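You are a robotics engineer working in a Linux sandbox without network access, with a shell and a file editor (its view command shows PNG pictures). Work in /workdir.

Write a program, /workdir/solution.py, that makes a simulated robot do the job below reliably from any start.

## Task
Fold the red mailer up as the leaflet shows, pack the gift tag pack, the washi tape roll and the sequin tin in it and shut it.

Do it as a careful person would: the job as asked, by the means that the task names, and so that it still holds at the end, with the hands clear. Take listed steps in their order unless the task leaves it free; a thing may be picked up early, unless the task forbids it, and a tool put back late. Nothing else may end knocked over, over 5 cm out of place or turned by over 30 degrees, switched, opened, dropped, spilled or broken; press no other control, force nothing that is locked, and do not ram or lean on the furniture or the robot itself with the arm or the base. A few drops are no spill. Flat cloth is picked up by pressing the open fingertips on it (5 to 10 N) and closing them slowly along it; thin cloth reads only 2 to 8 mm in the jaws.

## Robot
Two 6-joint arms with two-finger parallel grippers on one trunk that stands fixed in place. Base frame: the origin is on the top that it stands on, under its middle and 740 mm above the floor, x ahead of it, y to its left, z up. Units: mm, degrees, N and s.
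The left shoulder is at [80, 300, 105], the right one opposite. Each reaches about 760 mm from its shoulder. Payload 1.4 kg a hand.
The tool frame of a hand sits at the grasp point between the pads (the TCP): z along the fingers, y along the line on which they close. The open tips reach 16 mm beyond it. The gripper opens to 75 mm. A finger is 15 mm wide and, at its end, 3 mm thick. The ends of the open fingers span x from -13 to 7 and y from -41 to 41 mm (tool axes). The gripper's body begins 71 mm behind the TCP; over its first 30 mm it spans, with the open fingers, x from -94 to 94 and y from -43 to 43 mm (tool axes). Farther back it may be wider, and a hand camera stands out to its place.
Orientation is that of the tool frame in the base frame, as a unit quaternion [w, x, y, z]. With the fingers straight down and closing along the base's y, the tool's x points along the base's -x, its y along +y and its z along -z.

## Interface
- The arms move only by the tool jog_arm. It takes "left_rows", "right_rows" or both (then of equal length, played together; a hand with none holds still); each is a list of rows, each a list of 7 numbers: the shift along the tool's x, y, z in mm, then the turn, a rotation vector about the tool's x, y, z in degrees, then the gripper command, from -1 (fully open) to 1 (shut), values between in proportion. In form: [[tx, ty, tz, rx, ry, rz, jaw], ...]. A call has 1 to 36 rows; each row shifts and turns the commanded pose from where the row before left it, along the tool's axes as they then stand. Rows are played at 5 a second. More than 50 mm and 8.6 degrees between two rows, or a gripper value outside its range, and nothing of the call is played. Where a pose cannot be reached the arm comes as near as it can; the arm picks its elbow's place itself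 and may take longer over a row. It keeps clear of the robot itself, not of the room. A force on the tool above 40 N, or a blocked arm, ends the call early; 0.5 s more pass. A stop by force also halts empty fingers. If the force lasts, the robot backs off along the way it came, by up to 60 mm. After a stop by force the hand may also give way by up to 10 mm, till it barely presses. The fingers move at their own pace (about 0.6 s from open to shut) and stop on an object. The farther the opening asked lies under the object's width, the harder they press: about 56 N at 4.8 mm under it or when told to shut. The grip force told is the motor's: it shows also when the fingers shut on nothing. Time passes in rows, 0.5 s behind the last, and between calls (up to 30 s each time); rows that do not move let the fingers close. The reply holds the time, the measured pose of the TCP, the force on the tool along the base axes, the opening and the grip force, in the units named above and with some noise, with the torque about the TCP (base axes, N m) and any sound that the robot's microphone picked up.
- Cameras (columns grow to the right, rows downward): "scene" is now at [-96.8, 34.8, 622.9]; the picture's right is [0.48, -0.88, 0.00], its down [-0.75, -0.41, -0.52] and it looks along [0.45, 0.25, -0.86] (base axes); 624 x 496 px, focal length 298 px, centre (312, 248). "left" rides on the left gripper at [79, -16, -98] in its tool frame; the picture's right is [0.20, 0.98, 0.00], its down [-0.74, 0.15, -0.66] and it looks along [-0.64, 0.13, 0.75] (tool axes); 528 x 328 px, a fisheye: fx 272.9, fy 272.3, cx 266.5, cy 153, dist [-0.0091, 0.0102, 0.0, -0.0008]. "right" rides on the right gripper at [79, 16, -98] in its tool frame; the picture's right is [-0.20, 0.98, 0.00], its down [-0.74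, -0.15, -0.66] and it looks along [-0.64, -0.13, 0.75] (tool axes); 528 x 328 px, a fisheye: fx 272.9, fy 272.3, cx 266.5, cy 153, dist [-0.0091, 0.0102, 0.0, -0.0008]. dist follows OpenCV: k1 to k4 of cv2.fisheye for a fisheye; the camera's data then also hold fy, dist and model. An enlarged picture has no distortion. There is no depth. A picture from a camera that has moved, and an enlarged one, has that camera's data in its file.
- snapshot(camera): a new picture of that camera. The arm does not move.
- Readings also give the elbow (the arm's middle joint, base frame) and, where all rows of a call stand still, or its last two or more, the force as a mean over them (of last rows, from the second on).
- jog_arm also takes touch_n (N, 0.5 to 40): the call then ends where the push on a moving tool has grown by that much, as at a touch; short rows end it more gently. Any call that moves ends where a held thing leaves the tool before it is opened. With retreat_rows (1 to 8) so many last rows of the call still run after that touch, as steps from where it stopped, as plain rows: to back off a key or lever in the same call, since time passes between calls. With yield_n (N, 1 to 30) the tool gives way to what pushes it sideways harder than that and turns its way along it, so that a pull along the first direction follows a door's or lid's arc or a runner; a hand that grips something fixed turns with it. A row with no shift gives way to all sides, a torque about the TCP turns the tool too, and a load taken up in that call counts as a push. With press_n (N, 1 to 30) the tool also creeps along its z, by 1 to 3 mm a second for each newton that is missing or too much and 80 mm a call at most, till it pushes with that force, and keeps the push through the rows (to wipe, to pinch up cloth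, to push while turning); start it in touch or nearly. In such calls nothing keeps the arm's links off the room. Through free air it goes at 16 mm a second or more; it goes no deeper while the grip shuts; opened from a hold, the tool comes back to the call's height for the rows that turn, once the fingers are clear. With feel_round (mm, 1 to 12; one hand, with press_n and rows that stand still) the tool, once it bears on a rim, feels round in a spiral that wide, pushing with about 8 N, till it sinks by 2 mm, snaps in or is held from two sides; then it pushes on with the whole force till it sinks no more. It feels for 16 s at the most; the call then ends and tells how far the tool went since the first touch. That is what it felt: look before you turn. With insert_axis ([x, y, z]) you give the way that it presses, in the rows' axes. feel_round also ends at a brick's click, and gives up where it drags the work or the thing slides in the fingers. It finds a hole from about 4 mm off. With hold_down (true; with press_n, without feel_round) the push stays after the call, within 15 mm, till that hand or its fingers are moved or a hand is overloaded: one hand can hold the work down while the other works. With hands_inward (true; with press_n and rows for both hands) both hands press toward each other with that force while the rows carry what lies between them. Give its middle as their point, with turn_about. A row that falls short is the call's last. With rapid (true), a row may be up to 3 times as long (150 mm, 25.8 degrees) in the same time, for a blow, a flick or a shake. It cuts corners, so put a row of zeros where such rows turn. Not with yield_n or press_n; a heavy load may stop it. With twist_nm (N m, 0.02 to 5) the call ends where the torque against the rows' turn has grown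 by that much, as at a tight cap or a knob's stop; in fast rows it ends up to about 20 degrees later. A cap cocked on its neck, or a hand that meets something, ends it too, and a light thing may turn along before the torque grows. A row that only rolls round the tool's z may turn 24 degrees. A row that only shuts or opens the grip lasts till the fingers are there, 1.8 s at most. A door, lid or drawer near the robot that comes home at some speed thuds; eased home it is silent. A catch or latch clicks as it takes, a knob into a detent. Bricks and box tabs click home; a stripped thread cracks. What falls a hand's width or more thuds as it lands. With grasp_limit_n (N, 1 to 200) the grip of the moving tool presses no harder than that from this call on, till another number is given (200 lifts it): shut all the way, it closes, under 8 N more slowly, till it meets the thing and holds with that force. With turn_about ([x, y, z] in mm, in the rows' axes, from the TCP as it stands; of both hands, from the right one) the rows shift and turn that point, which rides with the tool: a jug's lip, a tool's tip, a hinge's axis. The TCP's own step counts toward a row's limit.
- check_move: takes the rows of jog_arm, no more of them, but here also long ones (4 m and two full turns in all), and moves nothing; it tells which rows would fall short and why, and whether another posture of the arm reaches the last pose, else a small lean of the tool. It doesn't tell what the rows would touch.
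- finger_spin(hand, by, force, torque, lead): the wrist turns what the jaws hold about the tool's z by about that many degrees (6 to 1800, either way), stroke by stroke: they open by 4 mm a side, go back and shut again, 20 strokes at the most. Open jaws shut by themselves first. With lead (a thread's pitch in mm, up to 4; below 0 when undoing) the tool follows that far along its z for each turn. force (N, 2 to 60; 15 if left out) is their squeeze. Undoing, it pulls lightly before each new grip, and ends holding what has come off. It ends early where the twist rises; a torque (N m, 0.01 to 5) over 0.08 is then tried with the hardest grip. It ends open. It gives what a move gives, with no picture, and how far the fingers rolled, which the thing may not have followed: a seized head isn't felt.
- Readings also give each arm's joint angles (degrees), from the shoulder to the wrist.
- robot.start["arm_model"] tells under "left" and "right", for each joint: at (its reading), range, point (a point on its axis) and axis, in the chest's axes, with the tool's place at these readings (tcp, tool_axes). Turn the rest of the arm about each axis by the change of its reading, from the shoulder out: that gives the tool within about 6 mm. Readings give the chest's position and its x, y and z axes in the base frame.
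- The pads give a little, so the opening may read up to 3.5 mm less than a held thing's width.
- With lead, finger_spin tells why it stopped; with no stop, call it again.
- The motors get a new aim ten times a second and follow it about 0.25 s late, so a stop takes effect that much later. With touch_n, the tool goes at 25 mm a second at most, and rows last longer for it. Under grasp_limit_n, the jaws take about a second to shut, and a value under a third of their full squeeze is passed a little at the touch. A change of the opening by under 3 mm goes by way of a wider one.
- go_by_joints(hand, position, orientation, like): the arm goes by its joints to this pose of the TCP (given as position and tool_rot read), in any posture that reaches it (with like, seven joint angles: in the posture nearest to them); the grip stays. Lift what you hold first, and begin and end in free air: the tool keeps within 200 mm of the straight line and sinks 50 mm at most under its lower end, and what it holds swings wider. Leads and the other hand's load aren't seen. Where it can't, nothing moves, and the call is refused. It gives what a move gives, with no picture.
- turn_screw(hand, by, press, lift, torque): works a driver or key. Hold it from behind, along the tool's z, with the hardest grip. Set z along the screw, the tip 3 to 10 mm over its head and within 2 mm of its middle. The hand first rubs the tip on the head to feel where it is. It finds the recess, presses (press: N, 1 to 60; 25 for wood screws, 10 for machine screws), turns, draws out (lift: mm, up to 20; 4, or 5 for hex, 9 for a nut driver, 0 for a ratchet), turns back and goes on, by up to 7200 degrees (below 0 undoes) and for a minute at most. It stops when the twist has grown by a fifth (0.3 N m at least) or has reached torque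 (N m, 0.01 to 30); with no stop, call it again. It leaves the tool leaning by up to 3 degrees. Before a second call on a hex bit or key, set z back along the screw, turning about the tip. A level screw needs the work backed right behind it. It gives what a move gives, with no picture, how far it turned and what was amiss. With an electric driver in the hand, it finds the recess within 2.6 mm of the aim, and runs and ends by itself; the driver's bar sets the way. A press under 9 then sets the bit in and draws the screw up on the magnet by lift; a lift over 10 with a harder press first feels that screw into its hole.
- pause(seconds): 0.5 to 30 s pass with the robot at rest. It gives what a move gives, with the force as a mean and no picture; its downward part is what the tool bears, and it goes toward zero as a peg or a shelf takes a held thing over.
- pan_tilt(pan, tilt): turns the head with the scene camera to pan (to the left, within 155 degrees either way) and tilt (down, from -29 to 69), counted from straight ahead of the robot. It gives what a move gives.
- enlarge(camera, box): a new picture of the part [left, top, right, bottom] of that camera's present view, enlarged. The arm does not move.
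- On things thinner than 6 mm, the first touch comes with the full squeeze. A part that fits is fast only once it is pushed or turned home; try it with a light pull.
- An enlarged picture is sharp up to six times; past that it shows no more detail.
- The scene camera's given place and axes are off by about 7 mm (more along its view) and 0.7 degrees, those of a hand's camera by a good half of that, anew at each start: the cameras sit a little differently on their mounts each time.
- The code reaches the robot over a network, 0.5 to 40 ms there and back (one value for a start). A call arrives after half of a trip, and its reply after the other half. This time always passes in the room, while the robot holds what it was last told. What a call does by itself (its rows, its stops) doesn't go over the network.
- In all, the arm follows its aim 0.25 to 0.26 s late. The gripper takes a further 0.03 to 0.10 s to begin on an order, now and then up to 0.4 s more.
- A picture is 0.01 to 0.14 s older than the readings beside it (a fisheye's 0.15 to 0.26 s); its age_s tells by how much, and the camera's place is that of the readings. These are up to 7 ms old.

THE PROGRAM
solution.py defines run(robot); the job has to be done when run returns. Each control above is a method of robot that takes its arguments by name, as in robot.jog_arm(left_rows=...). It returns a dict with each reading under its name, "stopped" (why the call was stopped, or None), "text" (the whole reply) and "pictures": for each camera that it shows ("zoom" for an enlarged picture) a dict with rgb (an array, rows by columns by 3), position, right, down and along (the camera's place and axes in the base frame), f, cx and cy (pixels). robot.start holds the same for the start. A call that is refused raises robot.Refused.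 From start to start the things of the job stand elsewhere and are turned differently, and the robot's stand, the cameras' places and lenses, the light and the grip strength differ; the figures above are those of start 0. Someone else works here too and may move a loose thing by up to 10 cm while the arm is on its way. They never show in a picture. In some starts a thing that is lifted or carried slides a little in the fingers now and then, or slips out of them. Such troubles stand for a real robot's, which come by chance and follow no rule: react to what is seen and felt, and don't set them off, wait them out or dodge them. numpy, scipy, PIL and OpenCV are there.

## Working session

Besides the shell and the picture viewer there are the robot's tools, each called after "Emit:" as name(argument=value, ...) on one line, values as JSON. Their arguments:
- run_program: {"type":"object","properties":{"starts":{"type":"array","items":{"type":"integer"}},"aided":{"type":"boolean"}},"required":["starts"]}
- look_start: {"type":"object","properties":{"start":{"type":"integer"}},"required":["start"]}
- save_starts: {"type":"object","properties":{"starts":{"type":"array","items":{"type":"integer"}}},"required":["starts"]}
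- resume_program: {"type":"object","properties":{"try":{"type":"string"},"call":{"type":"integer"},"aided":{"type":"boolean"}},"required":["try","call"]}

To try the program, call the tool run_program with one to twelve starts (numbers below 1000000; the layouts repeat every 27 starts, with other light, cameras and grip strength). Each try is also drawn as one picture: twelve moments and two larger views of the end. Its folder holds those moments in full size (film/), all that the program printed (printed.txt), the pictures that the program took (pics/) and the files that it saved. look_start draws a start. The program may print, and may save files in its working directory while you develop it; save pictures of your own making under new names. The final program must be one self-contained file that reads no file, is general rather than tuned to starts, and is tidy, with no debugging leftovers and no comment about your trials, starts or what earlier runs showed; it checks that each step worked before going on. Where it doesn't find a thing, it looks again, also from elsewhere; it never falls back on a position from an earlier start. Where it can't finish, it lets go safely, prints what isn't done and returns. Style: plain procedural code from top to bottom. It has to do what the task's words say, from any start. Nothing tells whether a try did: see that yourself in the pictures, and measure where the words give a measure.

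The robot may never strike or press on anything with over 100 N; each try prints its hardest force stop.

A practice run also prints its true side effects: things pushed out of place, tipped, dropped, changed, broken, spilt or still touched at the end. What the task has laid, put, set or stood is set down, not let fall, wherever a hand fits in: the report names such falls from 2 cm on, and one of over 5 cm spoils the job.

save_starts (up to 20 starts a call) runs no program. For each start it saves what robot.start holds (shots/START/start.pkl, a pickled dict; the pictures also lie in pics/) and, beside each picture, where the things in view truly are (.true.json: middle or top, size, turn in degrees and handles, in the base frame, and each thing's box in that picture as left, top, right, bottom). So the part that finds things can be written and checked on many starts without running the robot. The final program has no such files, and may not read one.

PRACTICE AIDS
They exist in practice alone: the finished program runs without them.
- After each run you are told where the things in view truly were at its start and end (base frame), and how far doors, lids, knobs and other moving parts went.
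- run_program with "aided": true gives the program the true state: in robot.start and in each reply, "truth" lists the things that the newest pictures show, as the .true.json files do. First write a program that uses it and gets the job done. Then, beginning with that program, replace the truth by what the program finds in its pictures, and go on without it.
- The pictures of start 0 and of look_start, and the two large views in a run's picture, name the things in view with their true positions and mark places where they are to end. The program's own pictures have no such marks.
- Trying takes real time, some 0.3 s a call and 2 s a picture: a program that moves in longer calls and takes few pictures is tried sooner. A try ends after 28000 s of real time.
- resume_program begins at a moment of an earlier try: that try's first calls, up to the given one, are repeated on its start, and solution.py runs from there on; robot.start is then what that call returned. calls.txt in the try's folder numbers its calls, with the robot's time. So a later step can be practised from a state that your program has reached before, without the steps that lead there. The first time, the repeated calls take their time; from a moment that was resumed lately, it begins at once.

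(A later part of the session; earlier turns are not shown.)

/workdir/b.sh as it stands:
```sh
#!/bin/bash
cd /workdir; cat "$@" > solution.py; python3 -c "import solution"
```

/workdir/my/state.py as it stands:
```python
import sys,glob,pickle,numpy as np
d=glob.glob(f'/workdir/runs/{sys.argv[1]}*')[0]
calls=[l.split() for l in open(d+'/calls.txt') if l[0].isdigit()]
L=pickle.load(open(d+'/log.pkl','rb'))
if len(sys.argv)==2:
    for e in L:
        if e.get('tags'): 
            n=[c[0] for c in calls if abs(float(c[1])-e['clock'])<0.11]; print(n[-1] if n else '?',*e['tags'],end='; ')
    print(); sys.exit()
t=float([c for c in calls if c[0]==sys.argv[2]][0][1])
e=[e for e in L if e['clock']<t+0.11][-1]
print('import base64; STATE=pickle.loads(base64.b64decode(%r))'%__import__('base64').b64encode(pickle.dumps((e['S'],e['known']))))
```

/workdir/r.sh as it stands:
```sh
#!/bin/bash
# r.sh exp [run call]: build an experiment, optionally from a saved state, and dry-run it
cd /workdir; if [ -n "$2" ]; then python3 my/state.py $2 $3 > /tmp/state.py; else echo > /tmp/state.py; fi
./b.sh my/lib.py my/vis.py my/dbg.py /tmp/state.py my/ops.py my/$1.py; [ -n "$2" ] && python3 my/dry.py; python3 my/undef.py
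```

```bash
cd /workdir; ./r.sh e22 064_start11 70 | cut -c1-220; python3 my/state.py 064_start4
```

```text
flip slack 7.830514413131382 [-0.1  0.2 -1. ]
abut | l q=[ -2 -14 115  68  -1   0] sl=20 |  | r q=[ 50  49  60  71  14 -59] sl=17 |  | self l.cam-upper 64
!! line 1102 right fing-1 z=-10
0
flip | l q=[ -2 -14 115  68  -1   0] sl=20 |  | r q=[ 55  29  94  39   1 -56] sl=49 | fing+1/front -1, fing-1/front -1 | self l.cam-upper 64
flip | l q=[ -2 -14 115  68  -1   0] sl=20 |  | r q=[ 61  17 116  12 -13 -56] sl=59 | fing+1/front 3, fing-1/front 3 | self l.cam-upper 64
flip | l q=[ -2 -14 115  68  -1   0] sl=20 |  | r q=[ 67  15 135 -20 -27 -61] sl=40 | fing+1/front 9, fing-1/front 8 | self l.cam-upper 64
flipped | l q=[ -2 -14 115  68  -1   0] sl=20 |  | r q=[ 57  21  96  39  -3 -55] sl=49 |  | self l.cam-upper 64
astride | l q=[-40  26  96  58   0  31] sl=30 | fing+1/front 6, fing-1/front 11 | r q=[  0 -15 114  65   0   0] sl=23 |  | self r.cam-upper 74
gripped | l q=[-42  22  94  64   0  29] sl=24 | fing+1/front 3, fing-1/front -1 | r q=[  0 -15 114  65   0   0] sl=23 |  | self r.cam-upper 74
carried | l q=[-30   0 120  60   0 -30] sl=28 | fing+1/front 9, fing-1/front 1 | r q=[  0 -15 114  65   0   0] sl=23 |  | self r.cam-upper 74
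left | l q=[-26  -3 114  69   0 -26] sl=19 |  | r q=[  0 -15 114  65   0   0] sl=23 |  | self r.cam-upper 74
flip slack 7.189289649419663 [ 0.1 -0.  -1. ]
abut | l q=[  0 -15 114  65   0   0] sl=23 |  | r q=[ 24   6 125  41   4  24] sl=47 |  | self l.cam-upper 74
!! line 1104 right fing-1 z=-9
0
flip | l q=[  0 -15 114  65   0   0] sl=23 |  | r q=[ 33  13 115  53 -12  33] sl=35 | fing+1/tuck -1, fing-1/tuck -1 | self l.cam-upper 74
flip | l q=[  0 -15 114  65   0   0] sl=23 |  | r q=[ 40  23 104  66 -23  41] sl=22 | fing+1/tuck 3, fing-1/tuck 3 | self l.cam-upper 74
flip | l q=[  0 -15 114  65   0   0] sl=23 |  | r q=[ 46  34  91  81 -31  51] sl=7 | fing+1/tuck 9, fing-1/tuck 9 | self l.cam-upper 74
flipped | l q=[  0 -15 114  65   0   0] sl=23 |  | r q=[ 36  13 104  68 -16  36] sl=20 |  | self l.cam-upper 74
hold | l q=[-15   4 139  23 -41 -20] sl=36 | rack/front 4, rack/front ear-1 11, body/front 1, body/front ear-1 10 | r q=[  0 -15 114  65   0   0] sl=23 |  | self r.cam-upper 74
under | l q=[-15   4 139  23 -41 -20] sl=36 | rack/front 4, rack/front ear-1 11, body/front 1, body/front ear-1 10 | r q=[ -8  19 128  48  61 -17] sl=27 | fing+1/tuck 10 | self r.cam-upper 74
pinched | l q=[-15   4 139  23 -41 -20] sl=36 | rack/front 4, rack/front ear-1 11, body/front 1, body/front ear-1 10 | r q=[ -9  17 126  54  63 -20] sl=25 | fing+1/tuck 7 | self r.cam-upper 69
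arc | l q=[-15   4 139  23 -41 -20] sl=36 | rack/front 4, rack/front ear-1 11, body/front 1, body/front ear-1 10 | r q=[  2   0 118  59  53   3] sl=29 | fing+1/tuck -1, fing-1/tuck -1 | self r.cam-upper 90
arc | l q=[-15   4 139  23 -41 -20] sl=36 | rack/front 4, rack/front ear-1 11, body/front 1, body/front ear-1 10 | r q=[22  0 96 69 32 26] sl=19 | fing+1/tuck -1, fing-1/tuck -1 | self l.cam-upper 103
arc | l q=[-15   4 139  23 -41 -20] sl=36 | rack/front 4, rack/front ear-1 11, body/front 1, body/front ear-1 10 | r q=[36 11 75 76 23 40] sl=12 | fing+1/tuck -1, fing-1/tuck -1 | self l.cam-upper 103
off | l q=[-15   4 139  23 -41 -20] sl=36 | rack/front 4, rack/front ear-1 11, body/front 1, body/front ear-1 10 | r q=[  2  -1 102  77  45   4] sl=11 |  | self r.cam-upper 94
low | l q=[-15   4 139  23 -41 -20] sl=36 | rack/front 4, rack/front ear-1 11, body/front 1, body/front ear-1 10 | r q=[ 26  16 138 -11  51  44] sl=37 | rack/lid 6, rack/wing-1 6, body/lid -1, body/wing-1 -1 | self l.fin
over | l q=[-15   4 139  23 -41 -20] sl=36 | rack/front 4, rack/front ear-1 11, body/front 1, body/front ear-1 10 | r q=[ 27  15 139 -17  54  49] sl=34 | fing+1/back -1, fing+1/lid -1, fing+1/wing-1 1, fing-1/back -0, fi
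over | l q=[-15   4 139  23 -41 -20] sl=36 | rack/front 4, rack/front ear-1 11, body/front 1, body/front ear-1 10 | r q=[ 29  14 137 -16  52  52] sl=36 | fing+1/back -1, fing+1/lid 5, fing-1/back -1, fing-1/lid 11 | self
over | l q=[-15   4 139  23 -41 -20] sl=36 | rack/front 4, rack/front ear-1 11, body/front 1, body/front ear-1 10 | r q=[ 33  14 132 -10  46  53] sl=42 | fing+1/back -1, fing+1/lid 9, fing-1/back -1 | self l.fing-r.fing 
over | l q=[-15   4 139  23 -41 -20] sl=36 | rack/front 4, rack/front ear-1 11, body/front 1, body/front ear-1 10 | r q=[ 37  16 126  -3  41  53] sl=47 | fing+1/back -1, fing-1/back -1 | self l.fing-r.fing 39
over | l q=[-15   4 139  23 -41 -20] sl=36 | rack/front 4, rack/lid 8, rack/front ear-1 11, rack/wing-1 9, body/front 1, body/lid 2, body/front ear-1 10, body/wing-1 3, motor/lid 6, motor/tuck -1, cam/lid 8, cam/tuck 10,
over | l q=[-15   4 139  23 -41 -20] sl=36 | fing+1/lid 11, fing+1/wing-1 11, fing-1/lid -1, fing-1/wing-1 2, rack/front 4, rack/lid -1, rack/front ear-1 11, rack/wing-1 2, body/front 1, body/lid -1, body/tuck 6, body/fr
free | l q=[-15   4 139  23 -41 -20] sl=36 | rack/front 4, rack/front ear-1 11, body/front 1, body/front ear-1 10 | r q=[ 13   3 131  28  53  23] sl=35 |  | self l.cam-upper 103
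astride | l q=[-29   1 124  54   0 -29] sl=34 | fing+1/front 9 | r q=[  0 -15 114  65   0   0] sl=23 |  | self r.cam-upper 74
gripped | l q=[-31   1 120  59   0 -31] sl=29 | fing+1/front 3, fing-1/front -1 | r q=[  0 -15 114  65   0   0] sl=23 |  | self r.cam-upper 74
carried | l q=[-45  -1 122  59   0 -93] sl=25 | fing+1/front 9, fing-1/front 0 | r q=[  0 -15 114  65   0   0] sl=23 |  | self r.cam-upper 74
left | l q=[-45  -7 118  69   0 -93] sl=19 |  | r q=[  0 -15 114  65   0   0] sl=23 |  | self r.cam-upper 74
astride | l q=[-52   8 112  60   0  80] sl=28 |  | r q=[  0 -15 114  65   0   0] sl=23 |  | self r.cam-upper 74
gripped | l q=[-53   1 119  59   0  79] sl=29 | fing+1/front -1, fing-1/front 3 | r q=[  0 -15 114  65   0   0] sl=23 |  | self r.cam-upper 74
carried | l q=[-65  19  98  63   0  25] sl=25 | fing+1/front 0, fing-1/front 9 | r q=[  0 -15 114  65   0   0] sl=23 |  | self r.cam-upper 74
left | l q=[-68  16  93  71   0  22] sl=17 |  | r q=[  0 -15 114  65   0   0] sl=23 |  | self r.cam-upper 74
!! ['play', 'go_home', 'run', '<module>'] left sweeps tuck 2 row 3
!! ['play', 'go_home', 'run', '<module>'] left sweeps lid -1 row 4
!! ['play', 'go_home', 'run', '<module>'] left sweeps ('wing', -1) 5 row 5
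calls 85 rows 455
9 touch; 10 slid; 18 touch; 19 slid; 70 calibrated; 75 hold; 81 push; 82 lifted; 83 set; 87 down; 89 setback; 
```

```bash
cd /workdir; ls; ls my; cat r.sh; wc -l my/*.py
```

```text
b.sh
my
pics
r.sh
runs
shots
solution.py
start0
blank.png
c1.py
cal.py
cal2.py
cal3.py
cal4.py
cal5.py
cm.py
dbg.py
dry.py
e10.py
e11.py
e12.py
e13.py
e14.py
e15.py
e16.py
e17.py
e18.py
e19.py
e20.py
e21.py
e22.py
e7.py
e8.py
e9.py
g.png
geo.py
kin.py
leaf.png
lib.py
m0.png
m1.png
m2.png
main1.py
mo.py
mont.py
o.png
old
ops.py
packsearch.py
rect.py
state.py
stiff.py
t.py
top.py
tv.py
undef.py
v1
v1.py
views.py
vis.py
#!/bin/bash
# r.sh exp [run call]: build an experiment, optionally from a saved state, and dry-run it
cd /workdir; if [ -n "$2" ]; then python3 my/state.py $2 $3 > /tmp/state.py; else echo > /tmp/state.py; fi
./b.sh my/lib.py my/vis.py my/dbg.py /tmp/state.py my/ops.py my/$1.py; [ -n "$2" ] && python3 my/dry.py; python3 my/undef.py
    26 my/c1.py
    69 my/cal.py
    48 my/cal2.py
     9 my/cal3.py
    53 my/cal4.py
    35 my/cal5.py
    34 my/cm.py
    60 my/dbg.py
    68 my/dry.py
    12 my/e10.py
     8 my/e11.py
    15 my/e12.py
    10 my/e13.py
     5 my/e14.py
     6 my/e15.py
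     6 my/e16.py
     4 my/e17.py
     4 my/e18.py
    15 my/e19.py
    28 my/e20.py
    26 my/e21.py
    13 my/e22.py
    16 my/e7.py
    21 my/e8.py
    15 my/e9.py
    95 my/geo.py
    24 my/kin.py
   305 my/lib.py
   103 my/main1.py
    16 my/mo.py
    20 my/mont.py
   480 my/ops.py
    22 my/packsearch.py
    23 my/rect.py
    12 my/state.py
    13 my/stiff.py
    41 my/t.py
    15 my/top.py
    14 my/tv.py
     7 my/undef.py
    20 my/v1.py
    51 my/views.py
   249 my/vis.py
  2116 total
```

```bash
cd /workdir; cat my/lib.py
```

```text
import cv2
import numpy as np
from scipy.ndimage import map_coordinates
from scipy.optimize import least_squares
from scipy.spatial.transform import Rotation as Rot
UP = np.array([0., 0., 1.])
BASE = {'left': np.array([60., 300., 0.]), 'right': np.array([60., -300., 0.])}
SIDE = {'left': 1, 'right': -1}
OTHER = {'left': 'right', 'right': 'left'}
LIMITS = np.array([[-148, 148], [-88, 118], [2, 175], [-88, 88], [-88, 88], [-118, 118]], float)
STIFF = np.array([80., 80, 60, 10, 12, 10]) * 1000
SAG = np.array([0, 0.45 / 400, 0.4 / 400, 0.35 / 100, 0.8 / 100, 0])
USUAL_ERROR = np.array([0, 0, 0, 0, 0, 0, 0, 0, 0, 0, -0.7, -0.6, 0, 0, 0, 0, 0, 0])
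ERROR_SPREAD = np.array([1, 1, 1, 2, 2, 2.5, 4, 4, 2, 0.3, 0.3, 0.4, 4, 4, 4, 0.4, 0.4, 0.4])
TIP = np.array([-1., 0, 15.])
S = {}


class Setback(Exception):
    pass


def unit(v):
    v = np.asarray(v, float)
    return v / np.sqrt(v @ v)


def rotation(degrees):
    return cv2.Rodrigues(np.radians(np.asarray(degrees, float)))[0]


def turn(axis, deg):
    return rotation(unit(axis) * deg)


def cross(a, b):
    return np.array([a[1] * b[2] - a[2] * b[1], a[2] * b[0] - a[0] * b[2], a[0] * b[1] - a[1] * b[0]])


def frame(z, x):
    z = unit(z)
    x = unit(np.asarray(x, float) - z * np.dot(x, z))
    return np.column_stack([x, cross(z, x), z])


def ik(hand, P, R):
    W = P - 166.3 * R[:, 2] - 44 * R[:, 0] - BASE[hand]
    az = np.arctan2(W[1], W[0])
    r = np.array([np.cos(az), np.sin(az), 0])
    n = cross(UP, r)
    side = np.arcsin(np.clip(R[:, 2] @ n, -1, 1))
    pitch = np.arctan2(R[:, 2] @ r, R[2, 2]) % (2 * np.pi)
    u, v = W @ r - 20 - 74 * np.sin(pitch), W[2] - 105 - 74 * np.cos(pitch)
    c = (u * u + v * v - 264 ** 2 - 252.2 ** 2) / (2 * 264 * 252.2)
    e = np.arccos(np.clip(c, -1, 1))
    sh = np.arctan2(u, v) - np.arctan2(252.2 * np.sin(e), 264 + 252.2 * np.cos(e))
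    el = e + np.radians(13.76)
    x0 = r * np.cos(pitch) - UP * np.sin(pitch)
    roll = np.arctan2(cross(x0, R[:, 0]) @ R[:, 2], x0 @ R[:, 0])
    q = np.degrees([az, sh, el, pitch - sh - el, side, roll])
    slack = min((q - LIMITS[:, 0]).min(), (LIMITS[:, 1] - q).min(), np.degrees(e) - 12 if c < 1 else -12 - 100 * (c - 1))
    return q, slack


def chain(hand, q):
    az, sh, el, wr, side, roll = np.radians(q)
    r = np.array([np.cos(az), np.sin(az), 0])
    n = cross(UP, r)
    along = lambda a: r * np.sin(a) + UP * np.cos(a)
    pitch = sh + el + wr
    shoulder = BASE[hand] + 20 * r + 105 * UP
    elbow = shoulder + 264 * along(sh)
    wrist = elbow + 252.2 * along(sh + el - np.radians(13.76))
    W = wrist + 74 * along(pitch)
    z = along(pitch) * np.cos(side) + n * np.sin(side)
    R = frame(z, turn(z, np.degrees(roll)) @ along(pitch + np.pi / 2))
    return W + 166.3 * z + 44 * R[:, 0], R, [BASE[hand], shoulder, elbow, wrist, W, W], [UP, n, n, n, -along(pitch + np.pi / 2), z]


def fk(hand, q):
    return chain(hand, q)[:2]


def torques(hand, q, point, F):
    P, R, joints, axes = chain(hand, q)
    return np.array([axis @ cross(P + R @ point - joint, F) for joint, axis in zip(joints, axes)])


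def sagged(hand, q):
    return q + SAG * torques(hand, q, np.array([-35, 0, -110]), -UP)


def corrected(hand, q, error):
    P, R = fk(hand, q + error[:6])
    Q = rotation([error[9], error[10], 0])
    return BASE[hand] + error[6:9] + (1 + error[11] / 100) * Q @ (P - BASE[hand]), Q @ R


def true_pose(hand, P, R):
    return corrected(hand, sagged(hand, ik(hand, P, R)[0]), S['error'][hand])


def motor_pose(hand, P, R):
    p, Q = P, R
    for _ in range(3):
        got, turned = true_pose(hand, p, Q) if ik(hand, p, Q)[1] > -12 else (P, R)
        p, Q = p + P - got, R @ turned.T @ Q
    return p, Q


def note(r):
    S['last'] = r
    return r


def reading(hand):
    r = S['last']
    w, x, y, z = r[hand + '_tool_rot']
    return np.array(r[hand + '_position'], float), Rot.from_quat([x, y, z, w]).as_matrix()


def measured(hand):
    return true_pose(hand, *reading(hand))


def force(hand):
    return np.array(S['last'][hand + '_ft_force'])


def sync(hand):
    S['cmd'][hand] = measured(hand)


def begin(robot):
    S.update(robot=robot, last=robot.start, cmd={}, jaw={}, error=dict(scene=np.zeros(6), left=USUAL_ERROR, right=USUAL_ERROR))
    for h in BASE:
        sync(h)
        S['jaw'][h] = 1 - 2 * min(robot.start[h + '_width'], 75) / 75
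        if S['jaw'][h] > 0.9: S['jaw'][h] = 1
        if S['jaw'][h] < -0.97: S['jaw'][h] = -1


def dense(start, poses, step, ang=7.0):
    out = []
    P0, R0 = start
    for P, R in poses:
        rv = Rot.from_matrix(R0.T @ R).as_rotvec()
        n = int(max(1, np.ceil(np.linalg.norm(P - P0) / step - 1e-6), np.ceil(np.degrees(np.linalg.norm(rv)) / ang - 1e-6)))
        out += [(P0 + (P - P0) * k / n, R0 @ Rot.from_rotvec(rv * k / n).as_matrix()) for k in range(1, n + 1)]
        P0, R0 = P, R
    return out


def play(paths, jaws=None, **opts):
    n = max(len(p) for p in paths.values())
    S['jaw'].update(jaws or {})
    for h, path in paths.items():
        sl = [ik(h, *p)[1] for p in path]
        if min(sl) < 0: say('UNREACH', h, int(np.argmin(sl)), len(sl), ik(h, *path[int(np.argmin(sl))]))
    for a in range(0, n, 36):
        rows = {}
        for h, path in paths.items():
            P0, R0 = motor_pose(h, *S['cmd'][h])
            rows[h + '_rows'] = []
            for k in range(a, min(n, a + 36)):
                S['cmd'][h] = path[min(k, len(path) - 1)]
                P, R = motor_pose(h, *S['cmd'][h])
                rows[h + '_rows'].append([*map(float, R0.T @ (P - P0)), *map(float, Rot.from_matrix(R0.T @ R).as_rotvec(degrees=True)), float(S['jaw'][h])])
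                P0, R0 = P, R
        r = note(S['robot'].jog_arm(**rows, **opts))
        if r['stopped']:
            for h in BASE:
                sync(h)
            raise Setback(r['stopped'])
    return r


def move(hand, poses, step=30, jaw=None, **opts):
    return play({hand: dense(S['cmd'][hand], poses, step)}, None if jaw is None else {hand: jaw}, **opts)


def shift(hand, d, step=30, **opts):
    P, R = S['cmd'][hand]
    return move(hand, [(P + np.asarray(d, float), R)], step, **opts)


def grip(hand, jaw, rows=3, **opts):
    return play({hand: [S['cmd'][hand]] * rows}, {hand: jaw}, **opts)


def joint_path(hand, P, R):
    q0, q1 = ik(hand, *S['cmd'][hand])[0], ik(hand, P, R)[0]
    n = int(max(2, np.abs(q1 - q0).max() / 5))
    lowest = min(P[2], S['cmd'][hand][0][2])
    between = [fk(hand, q0 + (q1 - q0) * k / n) for k in range(1, n)]
    return dense(S['cmd'][hand], [(np.r_[p[:2], max(p[2], lowest)], Q) for p, Q in between] + [(P, R)], 44, 8.0)


def swing(hand, P, R, jaw=None):
    return play({hand: joint_path(hand, np.asarray(P, float), R)}, None if jaw is None else {hand: jaw})


def settle(hand, tol=1.0, tries=3):
    goal = S['cmd'][hand]
    for _ in range(tries):
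        sync(hand)
        if np.linalg.norm(S['cmd'][hand][0] - goal[0]) < tol:
            break
        move(hand, [goal, goal])
    S['cmd'][hand] = goal


def pose_at(hand, p, R, F=None, tip=TIP):
    P = np.asarray(p, float) - R @ tip
    if F is None:
        return P, R
    q = ik(hand, P, R)[0]
    return fk(hand, q + np.degrees(torques(hand, q, tip, F) / STIFF))


def leaning(hand, p, tilt, roll=0):
    r = unit((np.asarray(p) - BASE[hand]) * [1, 1, 0])
    z = -UP * np.cos(np.radians(tilt)) + r * np.sin(np.radians(tilt))
    return frame(z, turn(z, roll) @ -r)


def both(left, right, step=30, jaws=None, **opts):
    paths = {'left': [], 'right': []}
    at = dict(S['cmd'])
    for a, b in zip(left, right):
        n = max(len(dense(at['left'], [a], step)), len(dense(at['right'], [b], step)))
        for h, (P, R) in (('left', a), ('right', b)):
            P0, R0 = at[h]
            rv = Rot.from_matrix(R0.T @ R).as_rotvec()
            paths[h] += [(P0 + (P - P0) * k / n, R0 @ Rot.from_rotvec(rv * k / n).as_matrix()) for k in range(1, n + 1)]
            at[h] = P, R
    return play(paths, jaws, **opts)


def panel_table():
    span = lambda x, y0, y1: [(-x, y0), (x, y0), (x, y1), (-x, y1)]
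    table = {'floor': (None, 0, (0, 0), span(98.3, -61.5, 61.5)),
             'front': ('floor', 61.5, (0, -1), span(95, -125.5, -61.5)),
             'back': ('floor', 61.5, (0, 1), span(95, 61.5, 126.5)),
             'lid': ('back', 126.5, (0, 1), span(87, 126.5, 245.7)),
             'tuck': ('lid', 245.7, (0, 1), [(-81, 245.7), (81, 245.7), (81, 286), (76, 298), (64, 304), (-64, 304), (-76, 298), (-81, 286)])}
    for s in (1, -1):
        side = lambda points, t=1: [(s * x, t * y) for x, y in points]
        ear = [(95, 64), (150.5, 64), (150.5, 108), (125, 122), (95, 124)]
        table.update({('front ear', s): ('front', 95, (s, 0), side(ear, -1)),
                      ('back ear', s): ('back', 95, (s, 0), side(ear)),
                      ('wing', s): ('lid', 87, (s, 0), side([(87, 127), (105, 133), (125, 152), (141, 177), (141, 219), (87, 239)])),
                      ('outer', s): ('floor', 98.3, (s, 0), side([(98.3, -61.5), (163.3, -61.5), (163.3, 61.5), (98.3, 61.5)])),
                      ('top', s): (('outer', s), 163.3, (s, 0), side([(163.3, -58), (170.1, -58), (170.1, 58), (163.3, 58)])),
                      ('inner', s): (('top', s), 170.1, (s, 0), side([(170.1, -58), (231, -55.5), (231, 55.5), (170.1, 58)]))})
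    return {k: (parent, at, np.array([*d, 0.]), np.array([(x, y, 1.5) for x, y in outline])) for k, (parent, at, d, outline) in table.items()}


PANELS = panel_table()


def fold(box):
    placed = {}
    for name, (parent, at, d, _) in PANELS.items():
        if parent is None:
            placed[name] = turn(UP, box['yaw']), np.array([box['x'], box['y'], 0.])
            continue
        R, t = placed[parent]
        hinge = d * at + 1.5 * UP
        Q = turn(cross(d, UP), box.get(name, 0))
        placed[name] = R @ Q, t + R @ (hinge - Q @ hinge)
    return placed


def on(box, name, x, y, z=1.5):
    R, t = fold(box)[name]
    return t + R @ np.array([x, y, z], float)


def tool(hand, p, z, y):
    z = unit(z)
    return max((frame(z, cross(s * np.asarray(y, float), z)) for s in (1, -1)), key=lambda R: ik(hand, *pose_at(hand, p, R))[1])


def lean(d, deg):
    return -UP * np.cos(np.radians(deg)) + unit(d) * np.sin(np.radians(deg))


def tip_of(hand, tip=TIP):
    P, R = measured(hand)
    return P + R @ tip


def press(hand, p, R, newtons, aside=0):
    move(hand, [pose_at(hand, p + 12 * UP, R)], step=20)
    settle(hand, tries=1)
    move(hand, [pose_at(hand, p, R), pose_at(hand, p, R, -4 * UP)], step=8)
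    p = tip_of(hand)
    move(hand, [pose_at(hand, p, R, -newtons * UP), pose_at(hand, p, R, aside - newtons * UP)], step=12)
    S['held', hand] = p, R


def unpress(hand, rise=40):
    p, R = tip_of(hand), S.pop(('held', hand))[1]
    move(hand, [pose_at(hand, p, R), pose_at(hand, p + rise * UP, R)], step=15)
```

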